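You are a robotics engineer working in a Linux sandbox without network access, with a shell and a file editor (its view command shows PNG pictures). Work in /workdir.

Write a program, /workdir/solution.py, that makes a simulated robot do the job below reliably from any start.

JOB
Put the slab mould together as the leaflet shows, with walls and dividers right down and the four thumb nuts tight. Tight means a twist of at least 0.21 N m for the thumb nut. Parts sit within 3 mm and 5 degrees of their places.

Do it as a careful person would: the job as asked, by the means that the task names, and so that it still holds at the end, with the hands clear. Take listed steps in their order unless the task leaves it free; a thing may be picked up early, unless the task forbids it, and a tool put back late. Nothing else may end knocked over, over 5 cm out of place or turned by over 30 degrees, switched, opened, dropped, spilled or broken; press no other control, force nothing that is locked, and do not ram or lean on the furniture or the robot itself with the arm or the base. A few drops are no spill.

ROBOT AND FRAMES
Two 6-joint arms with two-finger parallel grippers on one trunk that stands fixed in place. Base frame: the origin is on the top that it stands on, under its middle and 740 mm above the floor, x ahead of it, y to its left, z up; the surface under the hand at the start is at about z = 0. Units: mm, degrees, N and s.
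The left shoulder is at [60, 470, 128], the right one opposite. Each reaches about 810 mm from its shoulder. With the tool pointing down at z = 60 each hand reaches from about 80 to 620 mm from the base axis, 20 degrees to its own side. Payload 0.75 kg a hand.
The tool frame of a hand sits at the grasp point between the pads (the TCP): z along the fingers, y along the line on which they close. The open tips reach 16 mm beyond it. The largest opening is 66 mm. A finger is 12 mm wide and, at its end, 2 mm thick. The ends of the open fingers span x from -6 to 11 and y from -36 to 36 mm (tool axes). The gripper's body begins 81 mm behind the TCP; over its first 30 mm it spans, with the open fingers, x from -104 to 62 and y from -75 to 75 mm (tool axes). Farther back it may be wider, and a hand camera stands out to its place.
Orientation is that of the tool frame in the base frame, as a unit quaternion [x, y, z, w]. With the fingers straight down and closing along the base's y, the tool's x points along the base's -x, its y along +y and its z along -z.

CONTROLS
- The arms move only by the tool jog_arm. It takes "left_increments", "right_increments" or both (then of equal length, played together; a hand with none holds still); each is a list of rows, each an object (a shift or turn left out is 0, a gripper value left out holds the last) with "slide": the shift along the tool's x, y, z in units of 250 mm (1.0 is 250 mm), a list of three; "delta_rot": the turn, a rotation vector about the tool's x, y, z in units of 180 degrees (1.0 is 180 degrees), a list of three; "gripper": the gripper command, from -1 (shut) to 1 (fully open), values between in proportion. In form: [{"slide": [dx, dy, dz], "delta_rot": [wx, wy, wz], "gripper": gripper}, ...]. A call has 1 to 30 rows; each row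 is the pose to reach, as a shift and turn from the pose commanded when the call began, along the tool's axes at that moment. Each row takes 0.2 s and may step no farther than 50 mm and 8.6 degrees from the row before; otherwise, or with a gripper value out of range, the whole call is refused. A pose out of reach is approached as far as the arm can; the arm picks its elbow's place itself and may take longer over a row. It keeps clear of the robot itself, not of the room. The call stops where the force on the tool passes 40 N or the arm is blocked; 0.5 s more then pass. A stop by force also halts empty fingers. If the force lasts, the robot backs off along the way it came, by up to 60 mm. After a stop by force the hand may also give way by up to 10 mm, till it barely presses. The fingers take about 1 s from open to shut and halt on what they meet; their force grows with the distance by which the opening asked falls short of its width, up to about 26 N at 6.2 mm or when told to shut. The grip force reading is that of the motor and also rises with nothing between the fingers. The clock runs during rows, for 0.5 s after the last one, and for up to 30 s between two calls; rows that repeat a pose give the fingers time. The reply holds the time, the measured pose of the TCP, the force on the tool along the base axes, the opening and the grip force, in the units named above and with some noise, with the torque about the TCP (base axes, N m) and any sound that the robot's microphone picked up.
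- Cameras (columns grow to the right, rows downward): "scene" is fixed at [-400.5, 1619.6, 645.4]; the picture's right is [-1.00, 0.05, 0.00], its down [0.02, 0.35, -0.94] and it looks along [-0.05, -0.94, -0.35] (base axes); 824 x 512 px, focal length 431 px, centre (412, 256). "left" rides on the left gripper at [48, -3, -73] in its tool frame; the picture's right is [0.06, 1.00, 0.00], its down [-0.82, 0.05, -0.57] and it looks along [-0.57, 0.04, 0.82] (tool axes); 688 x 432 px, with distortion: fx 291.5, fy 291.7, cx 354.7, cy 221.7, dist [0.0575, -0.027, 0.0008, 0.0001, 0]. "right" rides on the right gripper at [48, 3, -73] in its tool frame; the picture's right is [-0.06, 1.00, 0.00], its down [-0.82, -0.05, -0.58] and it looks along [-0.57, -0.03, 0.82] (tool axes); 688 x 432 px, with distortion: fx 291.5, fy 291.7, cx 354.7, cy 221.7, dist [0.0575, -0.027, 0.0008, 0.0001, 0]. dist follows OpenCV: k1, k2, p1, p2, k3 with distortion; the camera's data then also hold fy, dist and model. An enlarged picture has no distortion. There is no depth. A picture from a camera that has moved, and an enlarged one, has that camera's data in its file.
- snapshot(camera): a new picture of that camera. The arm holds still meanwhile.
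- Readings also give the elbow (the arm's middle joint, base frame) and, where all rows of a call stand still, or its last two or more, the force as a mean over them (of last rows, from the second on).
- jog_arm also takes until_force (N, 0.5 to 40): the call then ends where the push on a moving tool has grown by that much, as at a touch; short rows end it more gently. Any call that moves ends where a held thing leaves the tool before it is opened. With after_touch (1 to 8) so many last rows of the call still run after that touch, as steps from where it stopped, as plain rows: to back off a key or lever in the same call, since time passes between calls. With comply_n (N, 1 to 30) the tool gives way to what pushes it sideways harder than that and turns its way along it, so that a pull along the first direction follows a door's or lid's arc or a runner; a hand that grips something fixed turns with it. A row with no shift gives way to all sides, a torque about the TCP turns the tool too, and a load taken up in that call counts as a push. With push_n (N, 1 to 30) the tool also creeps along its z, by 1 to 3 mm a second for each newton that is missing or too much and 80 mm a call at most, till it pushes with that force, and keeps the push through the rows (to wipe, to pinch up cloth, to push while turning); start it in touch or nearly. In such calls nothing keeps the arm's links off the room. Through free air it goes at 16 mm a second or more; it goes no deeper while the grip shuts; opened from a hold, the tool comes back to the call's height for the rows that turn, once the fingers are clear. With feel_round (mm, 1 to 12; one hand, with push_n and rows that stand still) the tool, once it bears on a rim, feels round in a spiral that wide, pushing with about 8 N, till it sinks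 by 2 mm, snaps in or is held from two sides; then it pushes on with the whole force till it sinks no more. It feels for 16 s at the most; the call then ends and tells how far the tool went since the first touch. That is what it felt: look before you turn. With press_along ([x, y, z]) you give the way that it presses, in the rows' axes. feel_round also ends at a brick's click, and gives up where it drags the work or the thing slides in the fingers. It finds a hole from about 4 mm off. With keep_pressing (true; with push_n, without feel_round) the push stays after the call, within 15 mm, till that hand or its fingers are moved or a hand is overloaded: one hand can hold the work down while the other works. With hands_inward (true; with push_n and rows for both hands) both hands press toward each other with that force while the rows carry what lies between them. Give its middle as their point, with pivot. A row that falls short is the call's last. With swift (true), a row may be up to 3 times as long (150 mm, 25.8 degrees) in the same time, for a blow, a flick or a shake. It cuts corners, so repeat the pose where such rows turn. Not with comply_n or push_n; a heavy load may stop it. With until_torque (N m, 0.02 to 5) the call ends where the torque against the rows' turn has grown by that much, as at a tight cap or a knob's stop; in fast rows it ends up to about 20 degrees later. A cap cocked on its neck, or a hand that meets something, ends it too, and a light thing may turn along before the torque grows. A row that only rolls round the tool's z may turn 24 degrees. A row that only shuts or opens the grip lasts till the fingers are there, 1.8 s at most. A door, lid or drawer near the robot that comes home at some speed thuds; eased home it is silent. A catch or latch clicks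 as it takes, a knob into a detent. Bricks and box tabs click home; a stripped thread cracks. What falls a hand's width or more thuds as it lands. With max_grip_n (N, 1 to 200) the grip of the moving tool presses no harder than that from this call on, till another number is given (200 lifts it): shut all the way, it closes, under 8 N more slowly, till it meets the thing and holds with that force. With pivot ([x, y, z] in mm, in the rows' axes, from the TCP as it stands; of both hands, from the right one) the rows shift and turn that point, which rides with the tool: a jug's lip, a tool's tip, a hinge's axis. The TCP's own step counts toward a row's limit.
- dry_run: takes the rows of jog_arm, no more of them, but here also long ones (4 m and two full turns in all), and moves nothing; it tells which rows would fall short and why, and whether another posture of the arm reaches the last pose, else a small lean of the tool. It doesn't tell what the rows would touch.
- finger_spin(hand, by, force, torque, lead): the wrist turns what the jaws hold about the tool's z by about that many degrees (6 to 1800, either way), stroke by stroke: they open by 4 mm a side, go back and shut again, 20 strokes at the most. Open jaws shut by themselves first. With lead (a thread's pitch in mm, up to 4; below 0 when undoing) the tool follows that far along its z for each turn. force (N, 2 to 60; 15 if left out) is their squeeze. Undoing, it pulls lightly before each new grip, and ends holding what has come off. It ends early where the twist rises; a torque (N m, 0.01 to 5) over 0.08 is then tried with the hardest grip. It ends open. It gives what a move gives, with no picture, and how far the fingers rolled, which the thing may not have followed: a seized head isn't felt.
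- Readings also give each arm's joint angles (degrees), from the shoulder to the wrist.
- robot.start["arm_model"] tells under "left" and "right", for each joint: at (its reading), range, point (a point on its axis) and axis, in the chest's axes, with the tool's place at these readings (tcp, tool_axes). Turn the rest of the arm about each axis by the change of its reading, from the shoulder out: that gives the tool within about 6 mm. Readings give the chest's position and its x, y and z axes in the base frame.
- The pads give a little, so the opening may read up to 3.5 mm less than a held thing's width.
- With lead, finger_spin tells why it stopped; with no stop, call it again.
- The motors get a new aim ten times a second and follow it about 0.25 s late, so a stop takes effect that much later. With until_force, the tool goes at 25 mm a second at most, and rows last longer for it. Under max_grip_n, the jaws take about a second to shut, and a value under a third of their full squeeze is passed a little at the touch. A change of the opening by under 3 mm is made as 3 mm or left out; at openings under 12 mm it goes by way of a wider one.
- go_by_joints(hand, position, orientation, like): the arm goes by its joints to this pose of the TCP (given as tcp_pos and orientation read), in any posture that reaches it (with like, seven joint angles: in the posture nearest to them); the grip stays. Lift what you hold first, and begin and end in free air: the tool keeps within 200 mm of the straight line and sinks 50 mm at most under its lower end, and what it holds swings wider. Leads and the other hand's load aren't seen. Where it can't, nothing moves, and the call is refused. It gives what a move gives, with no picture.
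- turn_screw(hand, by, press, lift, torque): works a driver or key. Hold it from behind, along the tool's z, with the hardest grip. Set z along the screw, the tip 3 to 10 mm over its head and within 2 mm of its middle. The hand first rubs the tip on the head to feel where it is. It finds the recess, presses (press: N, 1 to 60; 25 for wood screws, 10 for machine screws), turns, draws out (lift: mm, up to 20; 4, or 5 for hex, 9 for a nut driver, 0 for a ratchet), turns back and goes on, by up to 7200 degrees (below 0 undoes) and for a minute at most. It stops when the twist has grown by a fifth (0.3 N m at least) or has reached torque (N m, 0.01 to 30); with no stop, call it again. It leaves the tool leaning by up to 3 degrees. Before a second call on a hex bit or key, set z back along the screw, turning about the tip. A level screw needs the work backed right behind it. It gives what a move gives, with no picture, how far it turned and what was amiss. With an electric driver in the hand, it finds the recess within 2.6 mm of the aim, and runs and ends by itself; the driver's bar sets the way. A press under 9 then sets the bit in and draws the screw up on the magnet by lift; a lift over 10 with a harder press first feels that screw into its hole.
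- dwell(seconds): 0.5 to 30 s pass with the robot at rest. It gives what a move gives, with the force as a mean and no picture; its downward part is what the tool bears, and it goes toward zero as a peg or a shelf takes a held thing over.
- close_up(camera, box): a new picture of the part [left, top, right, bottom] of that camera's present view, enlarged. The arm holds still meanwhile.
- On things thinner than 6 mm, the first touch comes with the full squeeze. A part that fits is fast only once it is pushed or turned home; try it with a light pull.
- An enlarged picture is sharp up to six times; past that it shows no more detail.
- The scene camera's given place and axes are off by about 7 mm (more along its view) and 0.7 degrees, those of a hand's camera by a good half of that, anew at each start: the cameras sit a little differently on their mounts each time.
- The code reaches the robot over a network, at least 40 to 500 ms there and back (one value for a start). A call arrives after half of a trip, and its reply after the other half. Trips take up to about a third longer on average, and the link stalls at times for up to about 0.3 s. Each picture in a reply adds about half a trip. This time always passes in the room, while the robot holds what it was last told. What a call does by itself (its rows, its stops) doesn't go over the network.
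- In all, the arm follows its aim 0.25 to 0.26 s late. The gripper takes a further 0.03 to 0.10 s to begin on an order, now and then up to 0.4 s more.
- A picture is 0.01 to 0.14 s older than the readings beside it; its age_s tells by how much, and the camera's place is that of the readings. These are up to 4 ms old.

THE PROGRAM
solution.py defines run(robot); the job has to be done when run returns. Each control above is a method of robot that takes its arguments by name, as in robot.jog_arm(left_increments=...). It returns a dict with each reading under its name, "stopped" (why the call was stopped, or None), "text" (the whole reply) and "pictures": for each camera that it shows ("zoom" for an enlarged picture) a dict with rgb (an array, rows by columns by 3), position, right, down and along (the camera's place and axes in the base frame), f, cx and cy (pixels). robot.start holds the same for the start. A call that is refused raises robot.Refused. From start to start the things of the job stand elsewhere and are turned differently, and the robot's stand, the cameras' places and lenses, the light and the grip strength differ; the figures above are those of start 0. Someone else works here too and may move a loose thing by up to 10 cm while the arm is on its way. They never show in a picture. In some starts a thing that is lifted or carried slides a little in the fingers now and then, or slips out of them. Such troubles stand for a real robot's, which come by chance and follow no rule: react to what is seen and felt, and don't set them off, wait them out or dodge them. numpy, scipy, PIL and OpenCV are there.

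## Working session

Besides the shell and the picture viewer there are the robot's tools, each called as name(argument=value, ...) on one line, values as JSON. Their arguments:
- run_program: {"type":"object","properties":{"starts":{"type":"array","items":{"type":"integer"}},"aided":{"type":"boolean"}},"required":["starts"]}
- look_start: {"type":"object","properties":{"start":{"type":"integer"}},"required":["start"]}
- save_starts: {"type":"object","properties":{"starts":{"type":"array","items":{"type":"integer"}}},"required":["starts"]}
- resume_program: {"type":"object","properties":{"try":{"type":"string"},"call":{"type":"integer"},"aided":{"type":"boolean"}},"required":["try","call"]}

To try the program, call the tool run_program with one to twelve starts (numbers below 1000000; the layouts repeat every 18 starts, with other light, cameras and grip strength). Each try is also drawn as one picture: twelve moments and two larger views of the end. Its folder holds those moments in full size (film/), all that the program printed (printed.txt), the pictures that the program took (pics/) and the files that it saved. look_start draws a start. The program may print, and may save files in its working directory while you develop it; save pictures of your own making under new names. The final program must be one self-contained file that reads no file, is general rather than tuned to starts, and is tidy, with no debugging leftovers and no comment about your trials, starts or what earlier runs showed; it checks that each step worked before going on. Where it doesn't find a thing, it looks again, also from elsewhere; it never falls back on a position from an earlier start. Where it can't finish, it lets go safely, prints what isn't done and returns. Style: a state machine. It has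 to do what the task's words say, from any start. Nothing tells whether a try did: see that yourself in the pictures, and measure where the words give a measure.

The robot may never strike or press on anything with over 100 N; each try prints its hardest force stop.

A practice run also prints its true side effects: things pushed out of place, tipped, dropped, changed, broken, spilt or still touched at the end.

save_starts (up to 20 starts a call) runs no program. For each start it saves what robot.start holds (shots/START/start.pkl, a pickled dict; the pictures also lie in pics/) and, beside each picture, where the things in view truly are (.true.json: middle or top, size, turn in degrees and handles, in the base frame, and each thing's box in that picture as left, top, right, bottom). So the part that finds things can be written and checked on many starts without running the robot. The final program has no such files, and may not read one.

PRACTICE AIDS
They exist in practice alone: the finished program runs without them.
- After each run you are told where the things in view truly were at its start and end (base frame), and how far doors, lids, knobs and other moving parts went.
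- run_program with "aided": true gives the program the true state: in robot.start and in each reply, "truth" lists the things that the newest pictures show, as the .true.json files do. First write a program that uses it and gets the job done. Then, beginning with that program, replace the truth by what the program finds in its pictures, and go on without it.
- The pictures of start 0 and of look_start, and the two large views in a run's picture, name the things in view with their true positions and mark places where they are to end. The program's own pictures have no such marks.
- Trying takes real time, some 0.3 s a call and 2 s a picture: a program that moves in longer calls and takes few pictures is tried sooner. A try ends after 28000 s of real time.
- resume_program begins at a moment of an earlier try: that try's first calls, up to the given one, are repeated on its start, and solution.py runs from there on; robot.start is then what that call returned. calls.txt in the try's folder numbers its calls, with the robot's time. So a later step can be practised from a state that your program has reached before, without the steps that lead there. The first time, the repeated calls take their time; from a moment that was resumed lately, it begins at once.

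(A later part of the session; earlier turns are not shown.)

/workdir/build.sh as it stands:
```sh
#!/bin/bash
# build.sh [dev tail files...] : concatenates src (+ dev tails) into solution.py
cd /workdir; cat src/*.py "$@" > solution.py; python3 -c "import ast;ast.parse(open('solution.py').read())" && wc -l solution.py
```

run_program(starts=[146,147,154,156,157,159,145,149,153,155,158,161], aided=true)

```text
start 146: the program ran to its end; ended at 1566 s after 932 calls; force stops 0; side effects: none; picture: runs/021_start146/film.png
truly, at the start (base frame, mm): mould base middle [248.0, -26.0, 41.0], turned -173.0 degrees; side wall middle [278.0, 330.0, 37.0], turned 169.0 degrees; end wall middle [269.0, 280.0, 37.0], turned 169.0 degrees; long divider middle [260.0, 237.0, 43.0], turned 169.0 degrees; short divider middle [253.0, 198.0, 43.0], turned 169.0 degrees; side wall middle [283.0, -325.0, 37.0], turned 0.0 degrees; end wall middle [283.0, -274.0, 37.0], turned 0.0 degrees; long divider middle [283.0, -230.0, 43.0], turned 0.0 degrees; short divider middle [283.0, -190.0, 43.0], turned 0.0 degrees; thumb nut middle [249.0, -379.0, 21.0], turned 90.0 degrees; thumb nut middle [322.0, 377.0, 21.0], turned 79.0 degrees; thumb nut middle [330.0, -378.0, 21.0], turned 67.0 degrees; plate stand middle [283.0, -281.0, 13.0], turned -90.0 degrees; slab mould leaflet middle [542.0, -31.0, 133.0], turned -89.0 degrees; plate stand middle [270.0, 287.0, 13.0], turned -101.0 degrees; face cloth middle [261.0, -557.0, 20.0], its own corners [[281.0, -484.0, 5.0], [205.0, -546.0, 3.0], [239.0, -701.0, 3.0], [358.0, -496.0, 5.0]], 35% lying open
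truly, at the end (base frame, mm): mould base middle [246.0, -28.0, 41.0], turned -174.0 degrees; side wall middle [238.0, 48.0, 45.0], turned -174.0 degrees; end wall middle [143.0, -38.0, 45.0], turned -84.0 degrees; long divider middle [244.0, -4.0, 51.0], turned 6.0 degrees; short divider middle [214.0, -31.0, 51.0], turned -84.0 degrees; side wall middle [254.0, -102.0, 45.0], turned 6.0 degrees; end wall middle [349.0, -16.0, 45.0], turned 96.0 degrees; long divider middle [249.0, -50.0, 51.0], turned -174.0 degrees; short divider middle [279.0, -24.0, 51.0], turned 96.0 degrees; thumb nut middle [120.0, 34.0, 79.0], turned 113.0 degrees; thumb nut middle [136.0, -116.0, 79.0], turned -84.0 degrees; thumb nut middle [356.0, 60.0, 79.0], turned 177.0 degrees; thumb nut middle [373.0, -90.0, 79.0], turned -121.0 degrees; plate stand middle [283.0, -282.0, 13.0], turned -90.0 degrees; plate stand middle [270.0, 286.0, 13.0], turned -101.0 degrees; face cloth middle [261.0, -557.0, 20.0], its own corners [[281.0, -484.0, 5.0], [205.0, -546.0, 3.0], [239.0, -701.0, 3.0], [358.0, -496.0, 5.0]], 35% lying open
The mould is together and its four nuts are tight.

start 147: the program ran to its end; ended at 2052 s after 975 calls; force stops 0; side effects: none; picture: runs/021_start147/film.png
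truly, at the start (base frame, mm): mould base middle [220.0, 65.0, 41.0], turned -85.0 degrees; side wall middle [280.0, 391.0, 37.0], turned -178.0 degrees; end wall middle [281.0, 340.0, 37.0], turned -178.0 degrees; long divider middle [283.0, 296.0, 43.0], turned -178.0 degrees; short divider middle [284.0, 256.0, 43.0], turned -178.0 degrees; side wall middle [276.0, -266.0, 37.0], turned 3.0 degrees; end wall middle [273.0, -215.0, 37.0], turned 3.0 degrees; long divider middle [271.0, -171.0, 43.0], turned 3.0 degrees; short divider middle [269.0, -131.0, 43.0], turned 3.0 degrees; thumb nut middle [199.0, 466.0, 14.0], turned -110.0 degrees; thumb nut middle [282.0, 448.0, 21.0], turned -151.0 degrees; face cloth middle [261.0, -507.0, 20.0], its own corners [[280.0, -434.0, 5.0], [205.0, -496.0, 3.0], [239.0, -651.0, 3.0], [357.0, -446.0, 5.0]], 35% lying open; slab mould leaflet middle [520.0, 136.0, 133.0], turned -95.0 degrees; plate stand middle [281.0, 347.0, 13.0], turned -88.0 degrees; plate stand middle [274.0, -222.0, 13.0], turned -87.0 degrees
truly, at the end (base frame, mm): mould base middle [217.0, 68.0, 41.0], turned -85.0 degrees; side wall middle [293.0, 75.0, 45.0], turned 95.0 degrees; end wall middle [210.0, 172.0, 45.0], turned -175.0 degrees; long divider middle [241.0, 71.0, 51.0], turned -86.0 degrees; short divider middle [215.0, 101.0, 51.0], turned -175.0 degrees; side wall middle [141.0, 62.0, 45.0], turned -85.0 degrees; end wall middle [226.0, -35.0, 45.0], turned 5.0 degrees; long divider middle [195.0, 67.0, 51.0], turned 94.0 degrees; short divider middle [220.0, 35.0, 51.0], turned 5.0 degrees; thumb nut middle [132.0, 181.0, 79.0], turned 165.0 degrees; thumb nut middle [151.0, -56.0, 79.0], turned 4.0 degrees; thumb nut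 middle [283.0, 193.0, 79.0], turned -68.0 degrees; thumb nut middle [302.0, -44.0, 79.0], turned -96.0 degrees; plate stand middle [281.0, 347.0, 13.0], turned -88.0 degrees; plate stand middle [273.0, -226.0, 13.0], turned -87.0 degrees; face cloth middle [261.0, -507.0, 20.0], its own corners [[280.0, -434.0, 5.0], [205.0, -496.0, 3.0], [239.0, -651.0, 3.0], [357.0, -446.0, 5.0]], 35% lying open
The mould is together and its four nuts are tight.

start 154: the program ran to its end; ended at 1747 s after 942 calls; force stops 0; side effects: none; picture: runs/021_start154/film.png
truly, at the start (base frame, mm): mould base middle [314.0, 116.0, 41.0], turned -99.0 degrees; side wall middle [332.0, 459.0, 37.0], turned 170.0 degrees; end wall middle [323.0, 409.0, 37.0], turned 170.0 degrees; long divider middle [316.0, 365.0, 43.0], turned 170.0 degrees; short divider middle [309.0, 326.0, 43.0], turned 170.0 degrees; side wall middle [330.0, -212.0, 37.0], turned 0.0 degrees; end wall middle [330.0, -161.0, 37.0], turned 0.0 degrees; long divider middle [330.0, -117.0, 43.0], turned 0.0 degrees; short divider middle [330.0, -77.0, 43.0], turned 0.0 degrees; thumb nut middle [307.0, 518.0, 21.0], turned 80.0 degrees; thumb nut middle [252.0, -269.0, 14.0], turned 93.0 degrees; thumb nut middle [375.0, 523.0, 21.0], turned -20.0 degrees; thumb nut middle [375.0, -279.0, 21.0], turned -92.0 degrees; plate stand middle [330.0, -168.0, 13.0], turned -90.0 degrees; plate stand middle [325.0, 416.0, 13.0], turned -100.0 degrees; slab mould leaflet middle [593.0, 213.0, 133.0], turned -90.0 degrees
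truly, at the end (base frame, mm): mould base middle [275.0, 118.0, 41.0], turned -89.0 degrees; side wall middle [351.0, 120.0, 45.0], turned 91.0 degrees; end wall middle [273.0, 221.0, 45.0], turned -179.0 degrees; long divider middle [299.0, 119.0, 51.0], turned -89.0 degrees; short divider middle [275.0, 151.0, 51.0], turned -179.0 degrees; side wall middle [199.0, 116.0, 45.0], turned -89.0 degrees; end wall middle [278.0, 15.0, 45.0], turned 1.0 degrees; long divider middle [253.0, 118.0, 51.0], turned 91.0 degrees; short divider middle [277.0, 86.0, 51.0], turned 1.0 degrees; thumb nut middle [347.0, 238.0, 79.0], turned 167.0 degrees; thumb nut middle [202.0, -3.0, 79.0], turned 112.0 degrees; thumb nut middle [196.0, 235.0, 79.0], turned 48.0 degrees; thumb nut middle [353.0, 1.0, 79.0], turned 60.0 degrees; plate stand middle [324.0, 416.0, 13.0], turned -100.0 degrees; face cloth middle [311.0, -457.0, 20.0], its own corners [[330.0, -384.0, 5.0], [255.0, -446.0, 3.0], [289.0, -601.0, 3.0], [407.0, -396.0, 5.0]], 35% lying open; plate stand middle [330.0, -169.0, 13.0], turned -90.0 degrees
The mould is together and its four nuts are tight.

start 156: the program ran to its end; ended at 1705 s after 988 calls; force stops 0; side effects: none; picture: runs/021_start156/film.png
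truly, at the start (base frame, mm): mould base middle [255.0, -28.0, 41.0], turned -174.0 degrees; side wall middle [333.0, 339.0, 37.0], turned -179.0 degrees; end wall middle [334.0, 288.0, 37.0], turned -179.0 degrees; long divider middle [335.0, 244.0, 43.0], turned -179.0 degrees; short divider middle [336.0, 204.0, 43.0], turned -179.0 degrees; side wall middle [330.0, -312.0, 37.0], turned 0.0 degrees; end wall middle [330.0, -261.0, 37.0], turned 0.0 degrees; long divider middle [330.0, -217.0, 43.0], turned 0.0 degrees; short divider middle [330.0, -177.0, 43.0], turned 0.0 degrees; thumb nut middle [318.0, 377.0, 21.0], turned -93.0 degrees; thumb nut middle [296.0, -366.0, 21.0], turned 90.0 degrees; thumb nut middle [367.0, 394.0, 21.0], turned 91.0 degrees; thumb nut middle [333.0, -441.0, 9.0], turned 106.0 degrees; plate stand middle [330.0, -268.0, 13.0], turned -90.0 degrees; plate stand middle [334.0, 295.0, 13.0], turned -89.0 degrees; slab mould leaflet middle [596.0, 54.0, 133.0], turned -89.0 degrees
truly, at the end (base frame, mm): mould base middle [253.0, -25.0, 41.0], turned -176.0 degrees; side wall middle [249.0, 51.0, 45.0], turned -176.0 degrees; end wall middle [151.0, -33.0, 45.0], turned -86.0 degrees; long divider middle [253.0, -2.0, 51.0], turned 4.0 degrees; short divider middle [221.0, -28.0, 51.0], turned -86.0 degrees; side wall middle [259.0, -101.0, 45.0], turned 4.0 degrees; end wall middle [358.0, -18.0, 45.0], turned 94.0 degrees; long divider middle [256.0, -48.0, 51.0], turned -176.0 degrees; short divider middle [287.0, -22.0, 51.0], turned 93.0 degrees; thumb nut middle [130.0, 42.0, 79.0], turned -38.0 degrees; thumb nut middle [140.0, -109.0, 79.0], turned -84.0 degrees; thumb nut middle [367.0, 58.0, 79.0], turned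 175.0 degrees; thumb nut middle [377.0, -93.0, 79.0], turned 15.0 degrees; plate stand middle [334.0, 295.0, 13.0], turned -89.0 degrees; plate stand middle [330.0, -270.0, 13.0], turned -90.0 degrees; face cloth middle [311.0, -557.0, 20.0], its own corners [[330.0, -484.0, 5.0], [255.0, -546.0, 3.0], [289.0, -701.0, 3.0], [407.0, -496.0, 5.0]], 35% lying open
The mould is together and its four nuts are tight.

start 157: the program ran to its end; ended at 1696 s after 992 calls; force stops 0; side effects: none; picture: runs/021_start157/film.png
truly, at the start (base frame, mm): mould base middle [308.0, 14.0, 41.0], turned -94.0 degrees; side wall middle [327.0, 342.0, 37.0], turned 176.0 degrees; end wall middle [323.0, 291.0, 37.0], turned 176.0 degrees; long divider middle [320.0, 248.0, 43.0], turned 176.0 degrees; short divider middle [317.0, 208.0, 43.0], turned 176.0 degrees; side wall middle [335.0, -317.0, 37.0], turned -1.0 degrees; end wall middle [335.0, -266.0, 37.0], turned -1.0 degrees; long divider middle [336.0, -222.0, 43.0], turned -1.0 degrees; short divider middle [336.0, -182.0, 43.0], turned -1.0 degrees; thumb nut middle [300.0, 442.0, 14.0], turned -179.0 degrees; thumb nut middle [224.0, -367.0, 9.0], turned 164.0 degrees; thumb nut middle [365.0, 394.0, 21.0], turned 86.0 degrees; thumb nut middle [368.0, -371.0, 21.0], turned 89.0 degrees; plate stand middle [324.0, 298.0, 13.0], turned -94.0 degrees; plate stand middle [335.0, -273.0, 13.0], turned -91.0 degrees; slab mould leaflet middle [575.0, 21.0, 133.0], turned -83.0 degrees
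truly, at the end (base frame, mm): mould base middle [306.0, 13.0, 41.0], turned -94.0 degrees; side wall middle [382.0, 9.0, 45.0], turned 86.0 degrees; end wall middle [313.0, 117.0, 45.0], turned 176.0 degrees; long divider middle [330.0, 12.0, 51.0], turned 86.0 degrees; short divider middle [309.0, 47.0, 51.0], turned 176.0 degrees; side wall middle [230.0, 18.0, 45.0], turned -94.0 degrees; end wall middle [300.0, -90.0, 45.0], turned -4.0 degrees; long divider middle [283.0, 15.0, 51.0], turned 86.0 degrees; short divider middle [304.0, -19.0, 51.0], turned -4.0 degrees; thumb nut middle [388.0, 127.0, 79.0], turned -162.0 degrees; thumb nut middle [223.0, -101.0, 79.0], turned -92.0 degrees; thumb nut middle [238.0, 136.0, 79.0], turned -178.0 degrees; thumb nut middle [374.0, -110.0, 79.0], turned -111.0 degrees; plate stand middle [324.0, 298.0, 13.0], turned -94.0 degrees; plate stand middle [335.0, -276.0, 13.0], turned -90.0 degrees; face cloth middle [311.0, -557.0, 20.0], its own corners [[331.0, -484.0, 5.0], [255.0, -546.0, 3.0], [289.0, -701.0, 3.0], [408.0, -496.0, 5.0]], 35% lying open
The mould is together and its four nuts are tight.

start 159: the program ran to its end; ended at 1764 s after 967 calls; force stops 0; side effects: none; picture: runs/021_start159/film.png
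truly, at the start (base frame, mm): mould base middle [254.0, 18.0, 41.0], turned -100.0 degrees; side wall middle [335.0, 357.0, 37.0], turned 179.0 degrees; end wall middle [334.0, 306.0, 37.0], turned 179.0 degrees; long divider middle [333.0, 262.0, 43.0], turned 179.0 degrees; short divider middle [332.0, 222.0, 43.0], turned 179.0 degrees; side wall middle [330.0, -312.0, 37.0], turned 0.0 degrees; end wall middle [330.0, -261.0, 37.0], turned 0.0 degrees; long divider middle [330.0, -217.0, 43.0], turned 0.0 degrees; short divider middle [330.0, -177.0, 43.0], turned 0.0 degrees; thumb nut middle [294.0, 438.0, 14.0], turned 20.0 degrees; thumb nut middle [370.0, 410.0, 21.0], turned 89.0 degrees; thumb nut middle [403.0, -403.0, 14.0], turned -99.0 degrees; plate stand middle [330.0, -268.0, 13.0], turned -90.0 degrees; plate stand middle [334.0, 313.0, 13.0], turned -91.0 degrees; slab mould leaflet middle [575.0, 69.0, 133.0], turned -92.0 degrees
truly, at the end (base frame, mm): mould base middle [252.0, 20.0, 41.0], turned -100.0 degrees; side wall middle [327.0, 7.0, 45.0], turned 80.0 degrees; end wall middle [271.0, 122.0, 45.0], turned 170.0 degrees; long divider middle [230.0, 24.0, 51.0], turned -100.0 degrees; short divider middle [258.0, 52.0, 51.0], turned 170.0 degrees; side wall middle [177.0, 33.0, 45.0], turned -100.0 degrees; end wall middle [234.0, -82.0, 45.0], turned -10.0 degrees; long divider middle [275.0, 16.0, 51.0], turned 80.0 degrees; short divider middle [247.0, -13.0, 51.0], turned -10.0 degrees; thumb nut middle [198.0, 151.0, 79.0], turned -35.0 degrees; thumb nut middle [306.0, -110.0, 79.0], turned 165.0 degrees; thumb nut middle [347.0, 125.0, 79.0], turned -164.0 degrees; thumb nut middle [157.0, -84.0, 79.0], turned 154.0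 degrees; plate stand middle [334.0, 312.0, 13.0], turned -91.0 degrees; plate stand middle [330.0, -269.0, 13.0], turned -90.0 degrees; face cloth middle [311.0, -557.0, 20.0], its own corners [[330.0, -484.0, 5.0], [255.0, -546.0, 3.0], [289.0, -701.0, 3.0], [407.0, -496.0, 5.0]], 35% lying open
The mould is together and its four nuts are tight.

start 145: the program ran to its end; ended at 1665 s after 926 calls; force stops 0; side effects: none; picture: runs/021_start145/film.png
truly, at the start (base frame, mm): mould base middle [291.0, 17.0, 41.0], turned -28.0 degrees; side wall middle [330.0, 352.0, 37.0], turned -180.0 degrees; end wall middle [330.0, 301.0, 37.0], turned -180.0 degrees; long divider middle [330.0, 257.0, 43.0], turned -180.0 degrees; short divider middle [330.0, 217.0, 43.0], turned -180.0 degrees; side wall middle [331.0, -319.0, 37.0], turned -4.0 degrees; end wall middle [335.0, -268.0, 37.0], turned -4.0 degrees; long divider middle [338.0, -224.0, 43.0], turned -4.0 degrees; short divider middle [341.0, -184.0, 43.0], turned -4.0 degrees; thumb nut middle [272.0, 399.0, 21.0], turned 146.0 degrees; thumb nut middle [283.0, -385.0, 21.0], turned 12.0 degrees; thumb nut middle [364.0, 406.0, 21.0], turned 90.0 degrees; thumb nut middle [361.0, -375.0, 21.0], turned 86.0 degrees; plate stand middle [334.0, -275.0, 13.0], turned -94.0 degrees; plate stand middle [330.0, 308.0, 13.0], turned -90.0 degrees; slab mould leaflet middle [592.0, 57.0, 133.0], turned -90.0 degrees
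truly, at the end (base frame, mm): mould base middle [304.0, 38.0, 41.0], turned -19.0 degrees; side wall middle [329.0, 110.0, 45.0], turned 161.0 degrees; end wall middle [206.0, 72.0, 45.0], turned -108.0 degrees; long divider middle [312.0, 61.0, 51.0], turned -19.0 degrees; short divider middle [336.0, 29.0, 51.0], turned 71.0 degrees; side wall middle [280.0, -33.0, 45.0], turned -19.0 degrees; end wall middle [403.0, 6.0, 45.0], turned 72.0 degrees; long divider middle [297.0, 17.0, 51.0], turned 161.0 degrees; short divider middle [274.0, 50.0, 51.0], turned 71.0 degrees; thumb nut middle [216.0, 148.0, 79.0], turned -77.0 degrees; thumb nut middle [167.0, 5.0, 79.0], turned -158.0 degrees; thumb nut middle [441.0, 71.0, 79.0], turned -158.0 degrees; thumb nut middle [393.0, -72.0, 79.0], turned -114.0 degrees; plate stand middle [330.0, 308.0, 13.0], turned -90.0 degrees; plate stand middle [336.0, -267.0, 13.0], turned -94.0 degrees; face cloth middle [311.0, -557.0, 20.0], its own corners [[331.0, -484.0, 5.0], [255.0, -546.0, 3.0], [289.0, -701.0, 3.0], [408.0, -496.0, 5.0]], 35% lying open
The mould is together and its four nuts are tight.

start 149: the program ran to its end; ended at 1619 s after 983 calls; force stops 0; side effects: none; picture: runs/021_start149/film.png
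truly, at the start (base frame, mm): mould base middle [295.0, 24.0, 41.0], turned 149.0 degrees; side wall middle [348.0, 358.0, 37.0], turned 177.0 degrees; end wall middle [345.0, 307.0, 37.0], turned 177.0 degrees; long divider middle [343.0, 263.0, 43.0], turned 177.0 degrees; short divider middle [341.0, 223.0, 43.0], turned 177.0 degrees; side wall middle [330.0, -309.0, 37.0], turned -3.0 degrees; end wall middle [332.0, -258.0, 37.0], turned -3.0 degrees; long divider middle [334.0, -214.0, 43.0], turned -3.0 degrees; short divider middle [336.0, -174.0, 43.0], turned -3.0 degrees; thumb nut middle [331.0, 446.0, 14.0], turned -4.0 degrees; thumb nut middle [317.0, -363.0, 21.0], turned 158.0 degrees; thumb nut middle [385.0, 410.0, 21.0], turned 87.0 degrees; slab mould leaflet middle [577.0, 102.0, 133.0], turned -90.0 degrees; plate stand middle [346.0, 314.0, 13.0], turned -93.0 degrees; plate stand middle [332.0, -265.0, 13.0], turned -93.0 degrees
truly, at the end (base frame, mm): mould base middle [272.0, 35.0, 41.0], turned 156.0 degrees; side wall middle [303.0, 104.0, 45.0], turned 156.0 degrees; end wall middle [178.0, 77.0, 45.0], turned -114.0 degrees; long divider middle [282.0, 56.0, 51.0], turned -24.0 degrees; short divider middle [242.0, 48.0, 51.0], turned -114.0 degrees; side wall middle [241.0, -35.0, 45.0], turned -24.0 degrees; end wall middle [367.0, -8.0, 45.0], turned 66.0 degrees; long divider middle [263.0, 13.0, 51.0], turned 156.0 degrees; short divider middle [303.0, 21.0, 51.0], turned 66.0 degrees; thumb nut middle [194.0, 153.0, 79.0], turned 58.0 degrees; thumb nut middle [349.0, -82.0, 79.0], turned -25.0 degrees; thumb nut middle [411.0, 55.0, 79.0], turned -163.0 degrees; thumb nut middle [132.0, 15.0, 79.0], turned -64.0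 degrees; plate stand middle [345.0, 315.0, 13.0], turned -93.0 degrees; plate stand middle [332.0, -265.0, 13.0], turned -93.0 degrees; face cloth middle [311.0, -557.0, 20.0], its own corners [[331.0, -484.0, 5.0], [255.0, -546.0, 3.0], [289.0, -701.0, 3.0], [408.0, -496.0, 5.0]], 35% lying open
The mould is together and its four nuts are tight.

start 153: the program ran to its end; ended at 1577 s after 934 calls; force stops 0; side effects: none; picture: runs/021_start153/film.png
truly, at the start (base frame, mm): mould base middle [292.0, -19.0, 41.0], turned -1.0 degrees; side wall middle [320.0, 353.0, 37.0], turned 178.0 degrees; end wall middle [318.0, 302.0, 37.0], turned 178.0 degrees; long divider middle [316.0, 258.0, 43.0], turned 178.0 degrees; short divider middle [315.0, 218.0, 43.0], turned 178.0 degrees; side wall middle [325.0, -299.0, 37.0], turned -4.0 degrees; end wall middle [328.0, -248.0, 37.0], turned -4.0 degrees; long divider middle [331.0, -205.0, 43.0], turned -4.0 degrees; short divider middle [334.0, -165.0, 43.0], turned -4.0 degrees; thumb nut middle [279.0, 397.0, 21.0], turned -33.0 degrees; thumb nut middle [287.0, -351.0, 21.0], turned 86.0 degrees; thumb nut middle [439.0, 434.0, 9.0], turned 168.0 degrees; thumb nut middle [364.0, -348.0, 21.0], turned -2.0 degrees; plate stand middle [328.0, -255.0, 13.0], turned -94.0 degrees; plate stand middle [318.0, 309.0, 13.0], turned -92.0 degrees; slab mould leaflet middle [588.0, -7.0, 133.0], turned -90.0 degrees
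truly, at the end (base frame, mm): mould base middle [290.0, -20.0, 41.0], turned -1.0 degrees; side wall middle [292.0, 56.0, 45.0], turned 179.0 degrees; end wall middle [187.0, -20.0, 45.0], turned -91.0 degrees; long divider middle [292.0, 2.0, 51.0], turned 0.0 degrees; short divider middle [258.0, -21.0, 51.0], turned -91.0 degrees; side wall middle [290.0, -96.0, 45.0], turned -1.0 degrees; end wall middle [395.0, -21.0, 45.0], turned 89.0 degrees; long divider middle [291.0, -44.0, 51.0], turned 180.0 degrees; short divider middle [324.0, -21.0, 51.0], turned 89.0 degrees; thumb nut middle [410.0, 54.0, 79.0], turned 90.0 degrees; thumb nut middle [171.0, -95.0, 79.0], turned -88.0 degrees; thumb nut middle [172.0, 56.0, 79.0], turned -17.0 degrees; thumb nut middle [409.0, -97.0, 79.0], turned 154.0 degrees; plate stand middle [320.0, 310.0, 13.0], turned -92.0 degrees; plate stand middle [327.0, -257.0, 13.0], turned -94.0 degrees; face cloth middle [311.0, -557.0, 20.0], its own corners [[331.0, -484.0, 5.0], [255.0, -546.0, 3.0], [289.0, -701.0, 3.0], [408.0, -496.0, 5.0]], 35% lying open
The mould is together and its four nuts are tight.

start 155: the program ran to its end; ended at 1743 s after 982 calls; force stops 0; side effects: none; picture: runs/021_start155/film.png
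truly, at the start (base frame, mm): mould base middle [226.0, -1.0, 41.0], turned 17.0 degrees; side wall middle [276.0, 351.0, 37.0], turned 172.0 degrees; end wall middle [269.0, 301.0, 37.0], turned 172.0 degrees; long divider middle [263.0, 257.0, 43.0], turned 172.0 degrees; short divider middle [258.0, 217.0, 43.0], turned 172.0 degrees; side wall middle [294.0, -316.0, 37.0], turned 10.0 degrees; end wall middle [285.0, -266.0, 37.0], turned 10.0 degrees; long divider middle [277.0, -223.0, 43.0], turned 10.0 degrees; short divider middle [270.0, -183.0, 43.0], turned 10.0 degrees; thumb nut middle [304.0, 429.0, 13.0], turned 0.0 degrees; thumb nut middle [270.0, -375.0, 21.0], turned 100.0 degrees; thumb nut middle [362.0, 404.0, 14.0], turned 82.0 degrees; thumb nut middle [337.0, -363.0, 21.0], turned 100.0 degrees; slab mould leaflet middle [546.0, 15.0, 133.0], turned -85.0 degrees; plate stand middle [286.0, -273.0, 13.0], turned -80.0 degrees; plate stand middle [270.0, 307.0, 13.0], turned -98.0 degrees
truly, at the end (base frame, mm): mould base middle [248.0, 2.0, 41.0], turned 10.0 degrees; side wall middle [235.0, 77.0, 45.0], turned -170.0 degrees; end wall middle [350.0, 19.0, 45.0], turned 100.0 degrees; long divider middle [244.0, 24.0, 51.0], turned 10.0 degrees; short divider middle [281.0, 7.0, 51.0], turned -80.0 degrees; side wall middle [261.0, -73.0, 45.0], turned 10.0 degrees; end wall middle [146.0, -15.0, 45.0], turned -80.0 degrees; long divider middle [252.0, -21.0, 51.0], turned -170.0 degrees; short divider middle [216.0, -4.0, 51.0], turned 100.0 degrees; thumb nut middle [118.0, 56.0, 79.0], turned 104.0 degrees; thumb nut middle [144.0, -92.0, 79.0], turned -78.0 degrees; thumb nut middle [353.0, 97.0, 79.0], turned -79.0 degrees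; thumb nut middle [379.0, -52.0, 79.0], turned -99.0 degrees; plate stand middle [270.0, 308.0, 13.0], turned -98.0 degrees; plate stand middle [286.0, -273.0, 13.0], turned -80.0 degrees; face cloth middle [261.0, -557.0, 20.0], its own corners [[281.0, -484.0, 5.0], [205.0, -546.0, 3.0], [239.0, -701.0, 3.0], [358.0, -496.0, 5.0]], 35% lying open
The mould is together and its four nuts are tight.

start 158: the program ran to its end; ended at 2014 s after 1211 calls; force stops 0; side effects: none; picture: runs/021_start158/film.png
truly, at the start (base frame, mm): mould base middle [221.0, 13.0, 41.0], turned -16.0 degrees; side wall middle [274.0, 335.0, 37.0], turned -177.0 degrees; end wall middle [277.0, 284.0, 37.0], turned -177.0 degrees; long divider middle [280.0, 240.0, 43.0], turned -177.0 degrees; short divider middle [282.0, 200.0, 43.0], turned -177.0 degrees; side wall middle [282.0, -294.0, 37.0], turned 3.0 degrees; end wall middle [280.0, -243.0, 37.0], turned 3.0 degrees; long divider middle [278.0, -199.0, 43.0], turned 3.0 degrees; short divider middle [276.0, -159.0, 43.0], turned 3.0 degrees; thumb nut middle [231.0, 378.0, 21.0], turned 20.0 degrees; thumb nut middle [305.0, 391.0, 21.0], turned 93.0 degrees; thumb nut middle [356.0, -359.0, 13.0], turned 27.0 degrees; plate stand middle [280.0, -250.0, 13.0], turned -87.0 degrees; slab mould leaflet middle [519.0, -9.0, 133.0], turned -94.0 degrees; plate stand middle [277.0, 291.0, 13.0], turned -87.0 degrees
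truly, at the end (base frame, mm): mould base middle [246.0, 22.0, 41.0], turned -8.0 degrees; side wall middle [257.0, 97.0, 45.0], turned 172.0 degrees; end wall middle [349.0, 7.0, 45.0], turned 82.0 degrees; long divider middle [250.0, 44.0, 51.0], turned -8.0 degrees; short divider middle [279.0, 17.0, 51.0], turned 82.0 degrees; side wall middle [236.0, -53.0, 45.0], turned -8.0 degrees; end wall middle [144.0, 36.0, 45.0], turned -98.0 degrees; long divider middle [243.0, -2.0, 51.0], turned 172.0 degrees; short divider middle [214.0, 26.0, 51.0], turned 82.0 degrees; thumb nut middle [139.0, 113.0, 79.0], turned 155.0 degrees; thumb nut middle [117.0, -36.0, 79.0], turned 87.0 degrees; thumb nut middle [374.0, 79.0, 79.0], turned -164.0 degrees; thumb nut middle [353.0, -70.0, 79.0], turned -107.0 degrees; plate stand middle [277.0, 292.0, 13.0], turned -87.0 degrees; plate stand middle [279.0, -255.0, 13.0], turned -87.0 degrees; face cloth middle [261.0, -557.0, 20.0], its own corners [[280.0, -484.0, 5.0], [205.0, -546.0, 3.0], [239.0, -701.0, 3.0], [357.0, -496.0, 5.0]], 35% lying open
The mould is together and its four nuts are tight.

start 161: the program ran to its end; ended at 1612 s after 971 calls; force stops 0; side effects: none; picture: runs/021_start161/film.png
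truly, at the start (base frame, mm): mould base middle [277.0, 62.0, 41.0], turned 157.0 degrees; side wall middle [300.0, 409.0, 37.0], turned 179.0 degrees; end wall middle [299.0, 358.0, 37.0], turned 179.0 degrees; long divider middle [298.0, 314.0, 43.0], turned 179.0 degrees; short divider middle [297.0, 274.0, 43.0], turned 179.0 degrees; side wall middle [330.0, -262.0, 37.0], turned 0.0 degrees; end wall middle [330.0, -211.0, 37.0], turned 0.0 degrees; long divider middle [330.0, -167.0, 43.0], turned 0.0 degrees; short divider middle [330.0, -127.0, 43.0], turned 0.0 degrees; thumb nut middle [296.0, 464.0, 21.0], turned -114.0 degrees; thumb nut middle [293.0, -303.0, 21.0], turned -46.0 degrees; thumb nut middle [349.0, 493.0, 13.0], turned -13.0 degrees; thumb nut middle [402.0, -302.0, 11.0], turned 80.0 degrees; plate stand middle [330.0, -218.0, 13.0], turned -90.0 degrees; plate stand middle [299.0, 365.0, 13.0], turned -91.0 degrees; slab mould leaflet middle [574.0, 17.0, 133.0], turned -93.0 degrees
truly, at the end (base frame, mm): mould base middle [266.0, 46.0, 41.0], turned 161.0 degrees; side wall middle [292.0, 118.0, 45.0], turned 161.0 degrees; end wall middle [169.0, 80.0, 45.0], turned -109.0 degrees; long divider middle [274.0, 68.0, 51.0], turned -19.0 degrees; short divider middle [235.0, 56.0, 51.0], turned -109.0 degrees; side wall middle [241.0, -26.0, 45.0], turned -19.0 degrees; end wall middle [365.0, 12.0, 45.0], turned 71.0 degrees; long divider middle [259.0, 24.0, 51.0], turned 161.0 degrees; short divider middle [298.0, 36.0, 51.0], turned 71.0 degrees; thumb nut middle [403.0, 78.0, 79.0], turned -36.0 degrees; thumb nut middle [353.0, -65.0, 79.0], turned 73.0 degrees; thumb nut middle [179.0, 157.0, 79.0], turned -90.0 degrees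; thumb nut middle [129.0, 14.0, 79.0], turned -96.0 degrees; plate stand middle [299.0, 365.0, 13.0], turned -91.0 degrees; plate stand middle [330.0, -219.0, 13.0], turned -90.0 degrees; face cloth middle [311.0, -507.0, 20.0], its own corners [[330.0, -434.0, 5.0], [255.0, -496.0, 3.0], [289.0, -651.0, 3.0], [407.0, -446.0, 5.0]], 35% lying open
The mould is together and its four nuts are tight.
```

```bash
cd /workdir; cp -r src src_021; ./build.sh; for d in runs/021_*; do echo "$d $(grep -c obs $d/log.txt) obs; $(grep END $d/log.txt)"; grep -E 'TROUBLE|STOP|FAIL' $d/log.txt | grep -v 'torque' | cut -c1-200; done; grep -h tighten runs/021_*/log.txt | grep -v == | awk '{print $3}' | sort -n | tr '\n' ' '; echo; grep -h inspect runs/021_*/log.txt | awk '{print $3}' | sort -n | tr '\n' ' '
```

```text
2363 solution.py
runs/021_start145 79 obs; 1665 END {'wiggle': 1} cpu 55
 188  STOP right stopped in row 6 (right hand): the force on the tool changed by as much as was asked; the commanded pose now lies on the row's line, as far along as the tool got 281 -35 113 []
1404  read FAIL -4 313 -473 14 []
1412  read FAIL -1 347 -562 14 []
runs/021_start146 73 obs; 1566 END {} cpu 51
runs/021_start147 79 obs; 2052 END {'wiggle': 3} cpu 61
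runs/021_start149 76 obs; 1619 END {'wiggle': 2} cpu 59
 806  STOP left None 201 157 94 ["left hand out of reach, approached as far as the arm can: row 1 (row 1: the arm can't take that pose from this posture; short by 0.0 mm and 3.0 degrees)"]
runs/021_start153 80 obs; 1577 END {} cpu 60
1098  follow FAIL -10 []
1098 TROUBLE Lost('the nut is not where it was') ['pick_nut:2308', 'pick:1985', 'take:2476', 'take:1954', 'follow_nut:2471', 'follow_nut:1804']
runs/021_start154 82 obs; 1747 END {'wiggle': 3} cpu 58
1419  read FAIL 2 308 -374 14 []
runs/021_start155 79 obs; 1742 END {'wiggle': 4} cpu 60
1474  read FAIL -1 263 -475 14 []
1482  read FAIL -1 286 -509 21 []
runs/021_start156 78 obs; 1705 END {'wiggle': 3} cpu 59
1454  read FAIL -0 343 -563 14 []
runs/021_start157 83 obs; 1696 END {'wiggle': 2} cpu 60
runs/021_start158 87 obs; 2014 END {'wiggle': 2} cpu 79
 170  STOP right stopped in row 5 (right hand): the force on the tool changed by as much as was asked; the commanded pose now lies on the row's line, as far along as the tool got 246 -53 104 []
 888  read FAIL -1 269 -471 14 []
1416  read FAIL -2 269 -464 21 []
1436  read FAIL 1 220 -595 14 []
1614  follow FAIL -4 [([118.0, -66.0, 72.0], 3)]
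1614 TROUBLE Lost('the nut is not where it was') ['regrip_nut:2327', 'regrip:2060', 'new:2481', 'off_centre:2049', 'follow_nut:2471', 'follow_nut:1804']
1628 TROUBLE NutGone('the nut is not on its stud') ['check_nut:2339', 'new:2481', 'inspect:2095']
1645  read FAIL 4 354 -89 21 []
1656  read FAIL -1 269 -469 14 []
runs/021_start159 83 obs; 1764 END {'wiggle': 3} cpu 59
1471  read FAIL -1 318 -476 14 []
runs/021_start161 75 obs; 1612 END {'wiggle': 1} cpu 58
1056  follow FAIL -7 []
1056 TROUBLE Lost('the nut is not where it was') ['pick_nut:2308', 'pick:1985', 'take:2476', 'take:1954', 'follow_nut:2471', 'follow_nut:1804']
0.29 0.33 0.33 0.34 0.34 0.34 0.34 0.34 0.34 0.34 0.35 0.35 0.35 0.35 0.35 0.35 0.35 0.35 0.36 0.36 0.36 0.36 0.36 0.36 0.36 0.36 0.36 0.37 0.37 0.37 0.37 0.38 0.38 0.38 0.38 0.39 0.39 0.39 0.40 0.40 0.40 0.40 0.40 0.41 0.41 0.42 0.46 0.48 
-0.9 -0.9 -0.8 -0.6 -0.6 -0.5 -0.5 -0.5 -0.4 -0.4 -0.4 -0.3 -0.3 -0.3 -0.2 -0.2 -0.2 -0.1 -0.1 -0.1 NutGone('the 0.1 0.1 0.1 0.1 0.1 0.1 0.1 0.2 0.2 0.2 0.2 0.3 0.3 0.3 0.3 0.4 0.4 0.4 0.4 0.4 0.4 0.5 0.5 0.6 0.7 0.8 0.9 1.1 
```

View /workdir/runs/021_start154/film.png

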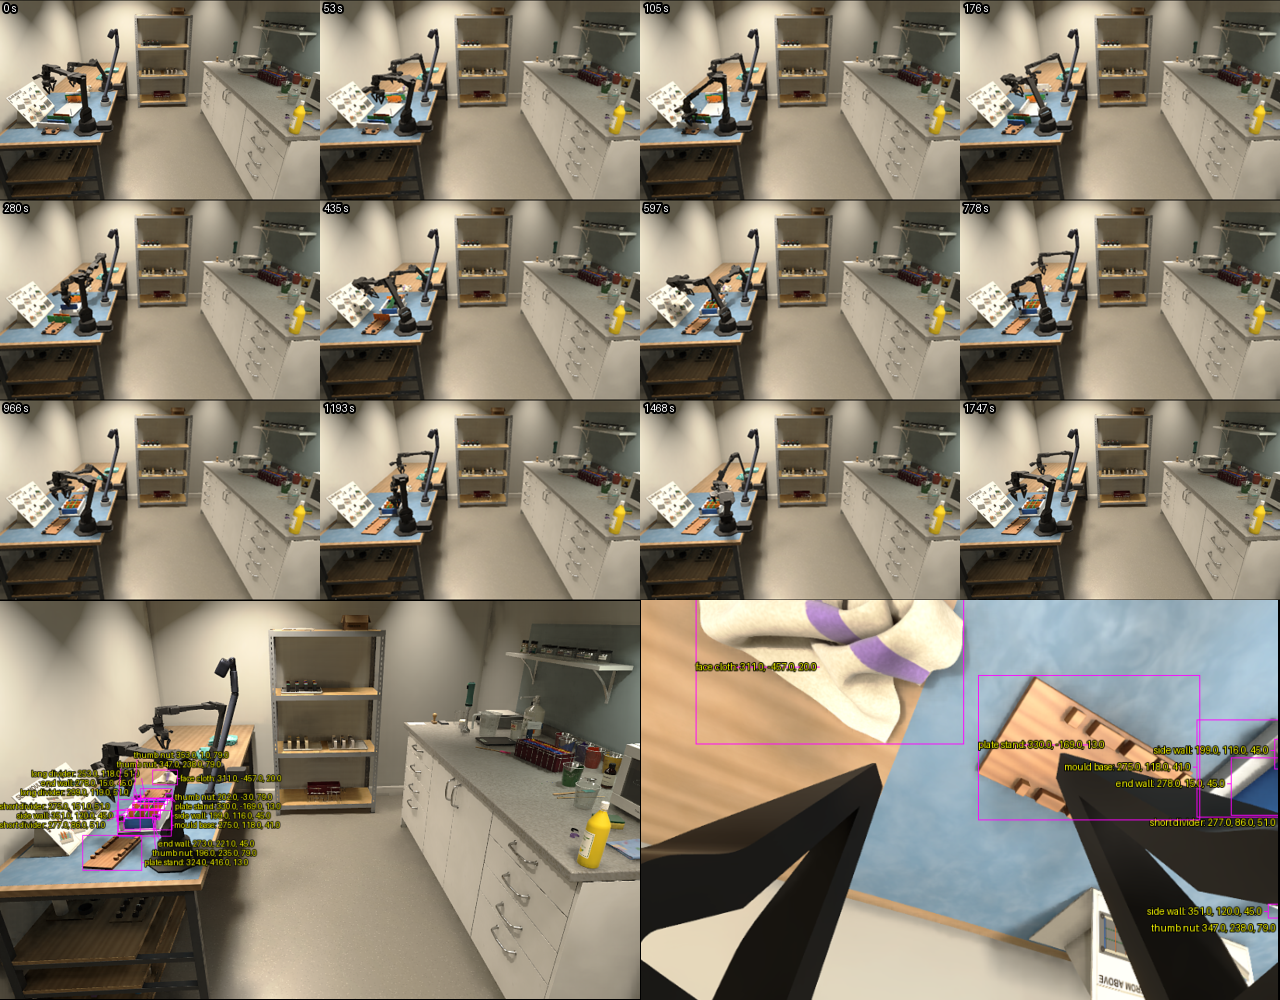

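```bash
cd /workdir; awk '$1>=1540 && $1<=1760' runs/021_start158/log.txt | cut -c1-170; echo; grep '==' runs/021_start147/log.txt | awk '{printf "%s %s %s %s| ", $1,$3,$4,$5}'; echo; awk '$1>=770 && $1<=830' runs/021_start149/log.txt | cut -c1-170
```

```text
1553  steer -0.34 0.59 0.00 -0.03 h 11.8 in 10
1555  follow 20 s0.89 0.0 -0.3
1559  took pitch -0 yaw 45 off -1.7 0.0 -2.0 w 26.2
1559 == carry right thumb nut call 921
1566  obs1 s0.94 10.7 12.4 99.8 | 10.7 12.4 99.8 Fz -4 su 0.7 -1.2 -1.2 0.7 0.7
1566 == start_nut right thumb nut call 924
1571  obs2 s0.69 8.7 6.4 88.2 | 8.7 6.4 88.2 Fz 0 su 0.6 0.3 0.3 0.5 0.5
1577  obs2 s0.78 3.3 11.5 82.3 | 3.3 11.5 82.3 Fz -1 su -0.0 1.1 1.1 -0.6 -0.6
1583  obs2 s0.74 1.7 13.7 80.5 | 1.7 13.7 80.5 Fz 0 su 0.1 0.5 0.5 0.1 0.1
1597  steer -0.27 -0.81 -0.00 0.04 h -1.5 in 10
1600  obs1 s0.75 -2.9 19.0 72.1 | -2.9 19.0 72.1 Fz -3 su -3.5 9.3 9.3 1.1 1.1
1611  stroke False turned 190 F -1 -1 1 Tz -0.03 w 26.0 dz 10.1
1614  follow FAIL -4 [([118.0, -66.0, 72.0], 3)]
1614 TROUBLE Lost('the nut is not where it was') ['regrip_nut:2327', 'regrip:2060', 'new:2481', 'off_centre:2049', 'follow_nut:2471', 'follow_nut:1804']
1614 == check_nut right thumb nut call 960
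1628 TROUBLE NutGone('the nut is not on its stud') ['check_nut:2339', 'new:2481', 'inspect:2095']
1628 == find_nut right thumb nut call 968
1645  read FAIL 4 354 -89 21 []
1656  read FAIL -1 269 -469 14 []
1668  read 28 s0.64 85 -175 9 t180 h0 []
1668 == turn_nut right thumb nut call 988
1676  follow 32 s0.93 0.2 -1.1
1679  follow 26 s0.89 -0.0 -0.4
1682  follow 23 s0.87 0.2 -0.4
1686  took pitch -30 yaw 150 off 0.4 0.0 0.7 w 27.1
1706  read 20 s0.63 293 -276 26 t89 h95 [([288.0, -280.0, 26.0], 90)]
1706 == turn_nut right thumb nut call 1008
1714  follow 14 s0.71 0.5 -0.9
1716  follow 15 s0.77 0.2 -0.3
1718  follow 14 s0.79 -0.4 -0.2
1720  follow 14 s0.81 0.1 0.1
1722  follow 13 s0.75 0.1 -0.0
1726  took pitch -30 yaw 95 off 1.0 0.0 2.2 w 26.2
1746  read 20 s0.72 282 -226 21 t0 h0 [([278.0, -230.0, 21.0], 0)]
1746 == pick_nut right thumb nut call 1034
1751  follow 27 s0.96 1.0 -0.0
1754  follow 24 s0.95 -0.1 0.1
1756  follow 25 s0.93 0.3 -0.2
1759  steer 0.12 -0.04 0.00 -0.00 h 8.8 in 2

0 look_round call 0| 62 position_base call 26| 62 choose call 26| 62 pick_plate left side| 81 carry left side| 90 insert_plate left side| 146 check_plate left side| 154 choose left side| 154 pick_plate right side| 173 carry right side| 182 insert_plate right side| 218 check_plate right side| 222 choose right side| 222 pick_plate left end| 240 carry left end| 246 insert_plate left end| 278 check_plate left end| 281 choose left end| 281 pick_plate right end| 301 carry right end| 307 insert_plate right end| 350 check_plate right end| 355 choose right end| 355 pick_plate left long| 373 carry left long| 381 insert_plate left long| 416 check_plate left long| 423 choose left long| 423 pick_plate right long| 439 carry right long| 448 insert_plate right long| 499 check_plate right long| 506 choose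 right long| 506 pick_plate left short| 525 carry left short| 530 insert_plate left short| 572 check_plate left short| 576 choose left short| 576 pick_plate right short| 593 carry right short| 600 insert_plate right short| 654 check_plate right short| 659 choose right short| 659 find_nut left thumb| 680 pick_nut left thumb| 709 carry left thumb| 717 start_nut left thumb| 953 tighten_nut left thumb| 963 check_nut left thumb| 969 choose left thumb| 969 find_nut right thumb| 984 pick_nut right thumb| 1010 carry right thumb| 1023 start_nut right thumb| 1260 tighten_nut right thumb| 1266 check_nut right thumb| 1273 choose right thumb| 1273 find_nut left thumb| 1289 turn_nut left thumb| 1336 turn_nut left thumb| 1386 pick_nut left thumb| 1422 carry left thumb| 1432 start_nut left thumb| 1678 tighten_nut left thumb| 1685 check_nut left thumb| 1692 choose left thumb| 1692 find_nut right thumb| 1707 turn_nut right thumb| 1763 pick_nut right thumb| 1793 carry right thumb| 1806 start_nut right thumb| 2032 tighten_nut right thumb| 2040 check_nut right thumb| 2046 choose right thumb| 2046 finish right thumb| 
 772  follow 20 s0.82 -0.1 -1.0
 775  follow 20 s0.89 0.0 1.1
 775  off 1.5 0.1 at 199.6 157.0
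 778  steer 0.17 -0.08 -0.00 -0.08 h -1.3 in 2
 790  stroke False turned 2098 F 2 -2 -0 Tz 0.02 w 26.4 dz 13.6
 793  follow 20 s0.83 -0.2 -0.9
 797  follow 20 s0.87 0.3 1.1
 797  off 0.9 -0.1 at 199.7 157.3
 801  STOP left stopped in row 10 (left hand): the torque grew by the amount asked; the commanded pose is now the measured one 200 157 94 []
 801  stroke True turned 2168 F 0 -0 1 Tz -0.27 w 26.6 dz 14.6
 801 == tighten_nut left thumb nut call 500
 804  tighten 0.40 drag 0.02 in 4 grip 31.5
 804 == check_nut left thumb nut call 504
 806  STOP left None 201 157 94 ["left hand out of reach, approached as far as the arm can: row 1 (row 1: the arm can't take that pose from this posture; short by 0.0 mm 
 810  inspect 0.3 [([197.0, 154.0, 79.0], 0)]
 810 == choose left thumb nut call 508
 810 == find_nut right thumb nut call 508
 822  read 27 s0.91 324 -360 21 t0 h0 [([316.0, -364.0, 21.0], 0)]
 822 == pick_nut right thumb nut call 514
 828  follow 22 s0.97 0.4 -0.1
```

```bash
cd /workdir; ls runs/021_start158 | grep -v jpg | head -30; sed -n 920,945p runs/021_start158/calls.txt | cut -c1-250; echo; sed -n 499,508p runs/021_start149/calls.txt | cut -c1-250; ls runs/021_start158/*.jpg | awk -F_ '$3>=1560 && $3<=1630'; cat dev/dbg.py
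```

```text
calls.txt
film
film.png
log.txt
pics
printed.txt
read_1008.pkl
read_1034.pkl
read_395.pkl
read_532.pkl
read_536.pkl
read_559.pkl
read_689.pkl
read_840.pkl
read_850.pkl
read_856.pkl
read_876.pkl
read_898.pkl
read_976.pkl
read_982.pkl
read_988.pkl
solution.py
state_119.pkl
state_1209.pkl
state_169.pkl
state_213.pkl
state_251.pkl
state_295.pkl
state_343.pkl
state_37.pkl
920 1556.5 s jog_arm
921 1558.7 s jog_arm
922 1562.3 s jog_arm
923 1565.7 s jog_arm
924 1565.7 s close_up
925 1567.4 s jog_arm
926 1568.2 s jog_arm
927 1568.2 s close_up
928 1571.2 s jog_arm
929 1571.3 s close_up
930 1572.9 s jog_arm
931 1573.7 s jog_arm
932 1573.7 s close_up
933 1576.9 s jog_arm
934 1577.0 s close_up
935 1578.9 s jog_arm
936 1579.7 s jog_arm
937 1579.8 s close_up
938 1583.0 s jog_arm
939 1583.0 s close_up
940 1584.8 s jog_arm
941 1586.2 s jog_arm
942 1587.6 s jog_arm
943 1589.0 s jog_arm
944 1590.4 s jog_arm
945 1591.8 s jog_arm

499 798.2 s jog_arm
500 800.8 s jog_arm
501 801.8 s jog_arm
502 802.6 s jog_arm
503 803.3 s jog_arm
504 804.1 s jog_arm
505 805.6 s jog_arm
506 806.6 s jog_arm
507 810.2 s jog_arm
508 810.2 s close_up
runs/021_start158/209_1566_o.jpg
runs/021_start158/210_1571_o.jpg
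runs/021_start158/211_1571_o.jpg
runs/021_start158/212_1577_o.jpg
runs/021_start158/213_1577_o.jpg
runs/021_start158/214_1583_o.jpg
runs/021_start158/215_1583_o.jpg
runs/021_start158/216_1600_o.jpg
runs/021_start158/217_1614_followfail.jpg
runs/021_start158/218_1622_insp.jpg
runs/021_start158/219_1624_insp.jpg
runs/021_start158/220_1628_insp.jpg


# ======== dev only
import os, pickle, time, traceback
np.set_printoptions(suppress=True,linewidth=200,precision=2)
_src=open('/workdir/dev/dv.py').read()
exec(_src[_src.index('def campose'):])
class Tap:
    """wraps robot: remembers clock, truth, last reply"""
    def __init__(s,r): s.r=r;s.start=r.start;s.Refused=r.Refused;s.clock=0;s.truth=r.start.get('truth');s.n=0;s.last=None;s.pic=None
    def __getattr__(s,k):
        f=getattr(s.r,k)
        def g(**a):
            r=f(**a);s.n+=1;s.clock=r.get('clock',s.clock);s.last=r
            if r.get('truth'): s.truth=r['truth']
            if r.get('pictures'): s.pic=next(iter(r['pictures'].values()))
            return r
        return g
def true_of(tap,name): return [o for o in tap.truth if o['name']==name]
```

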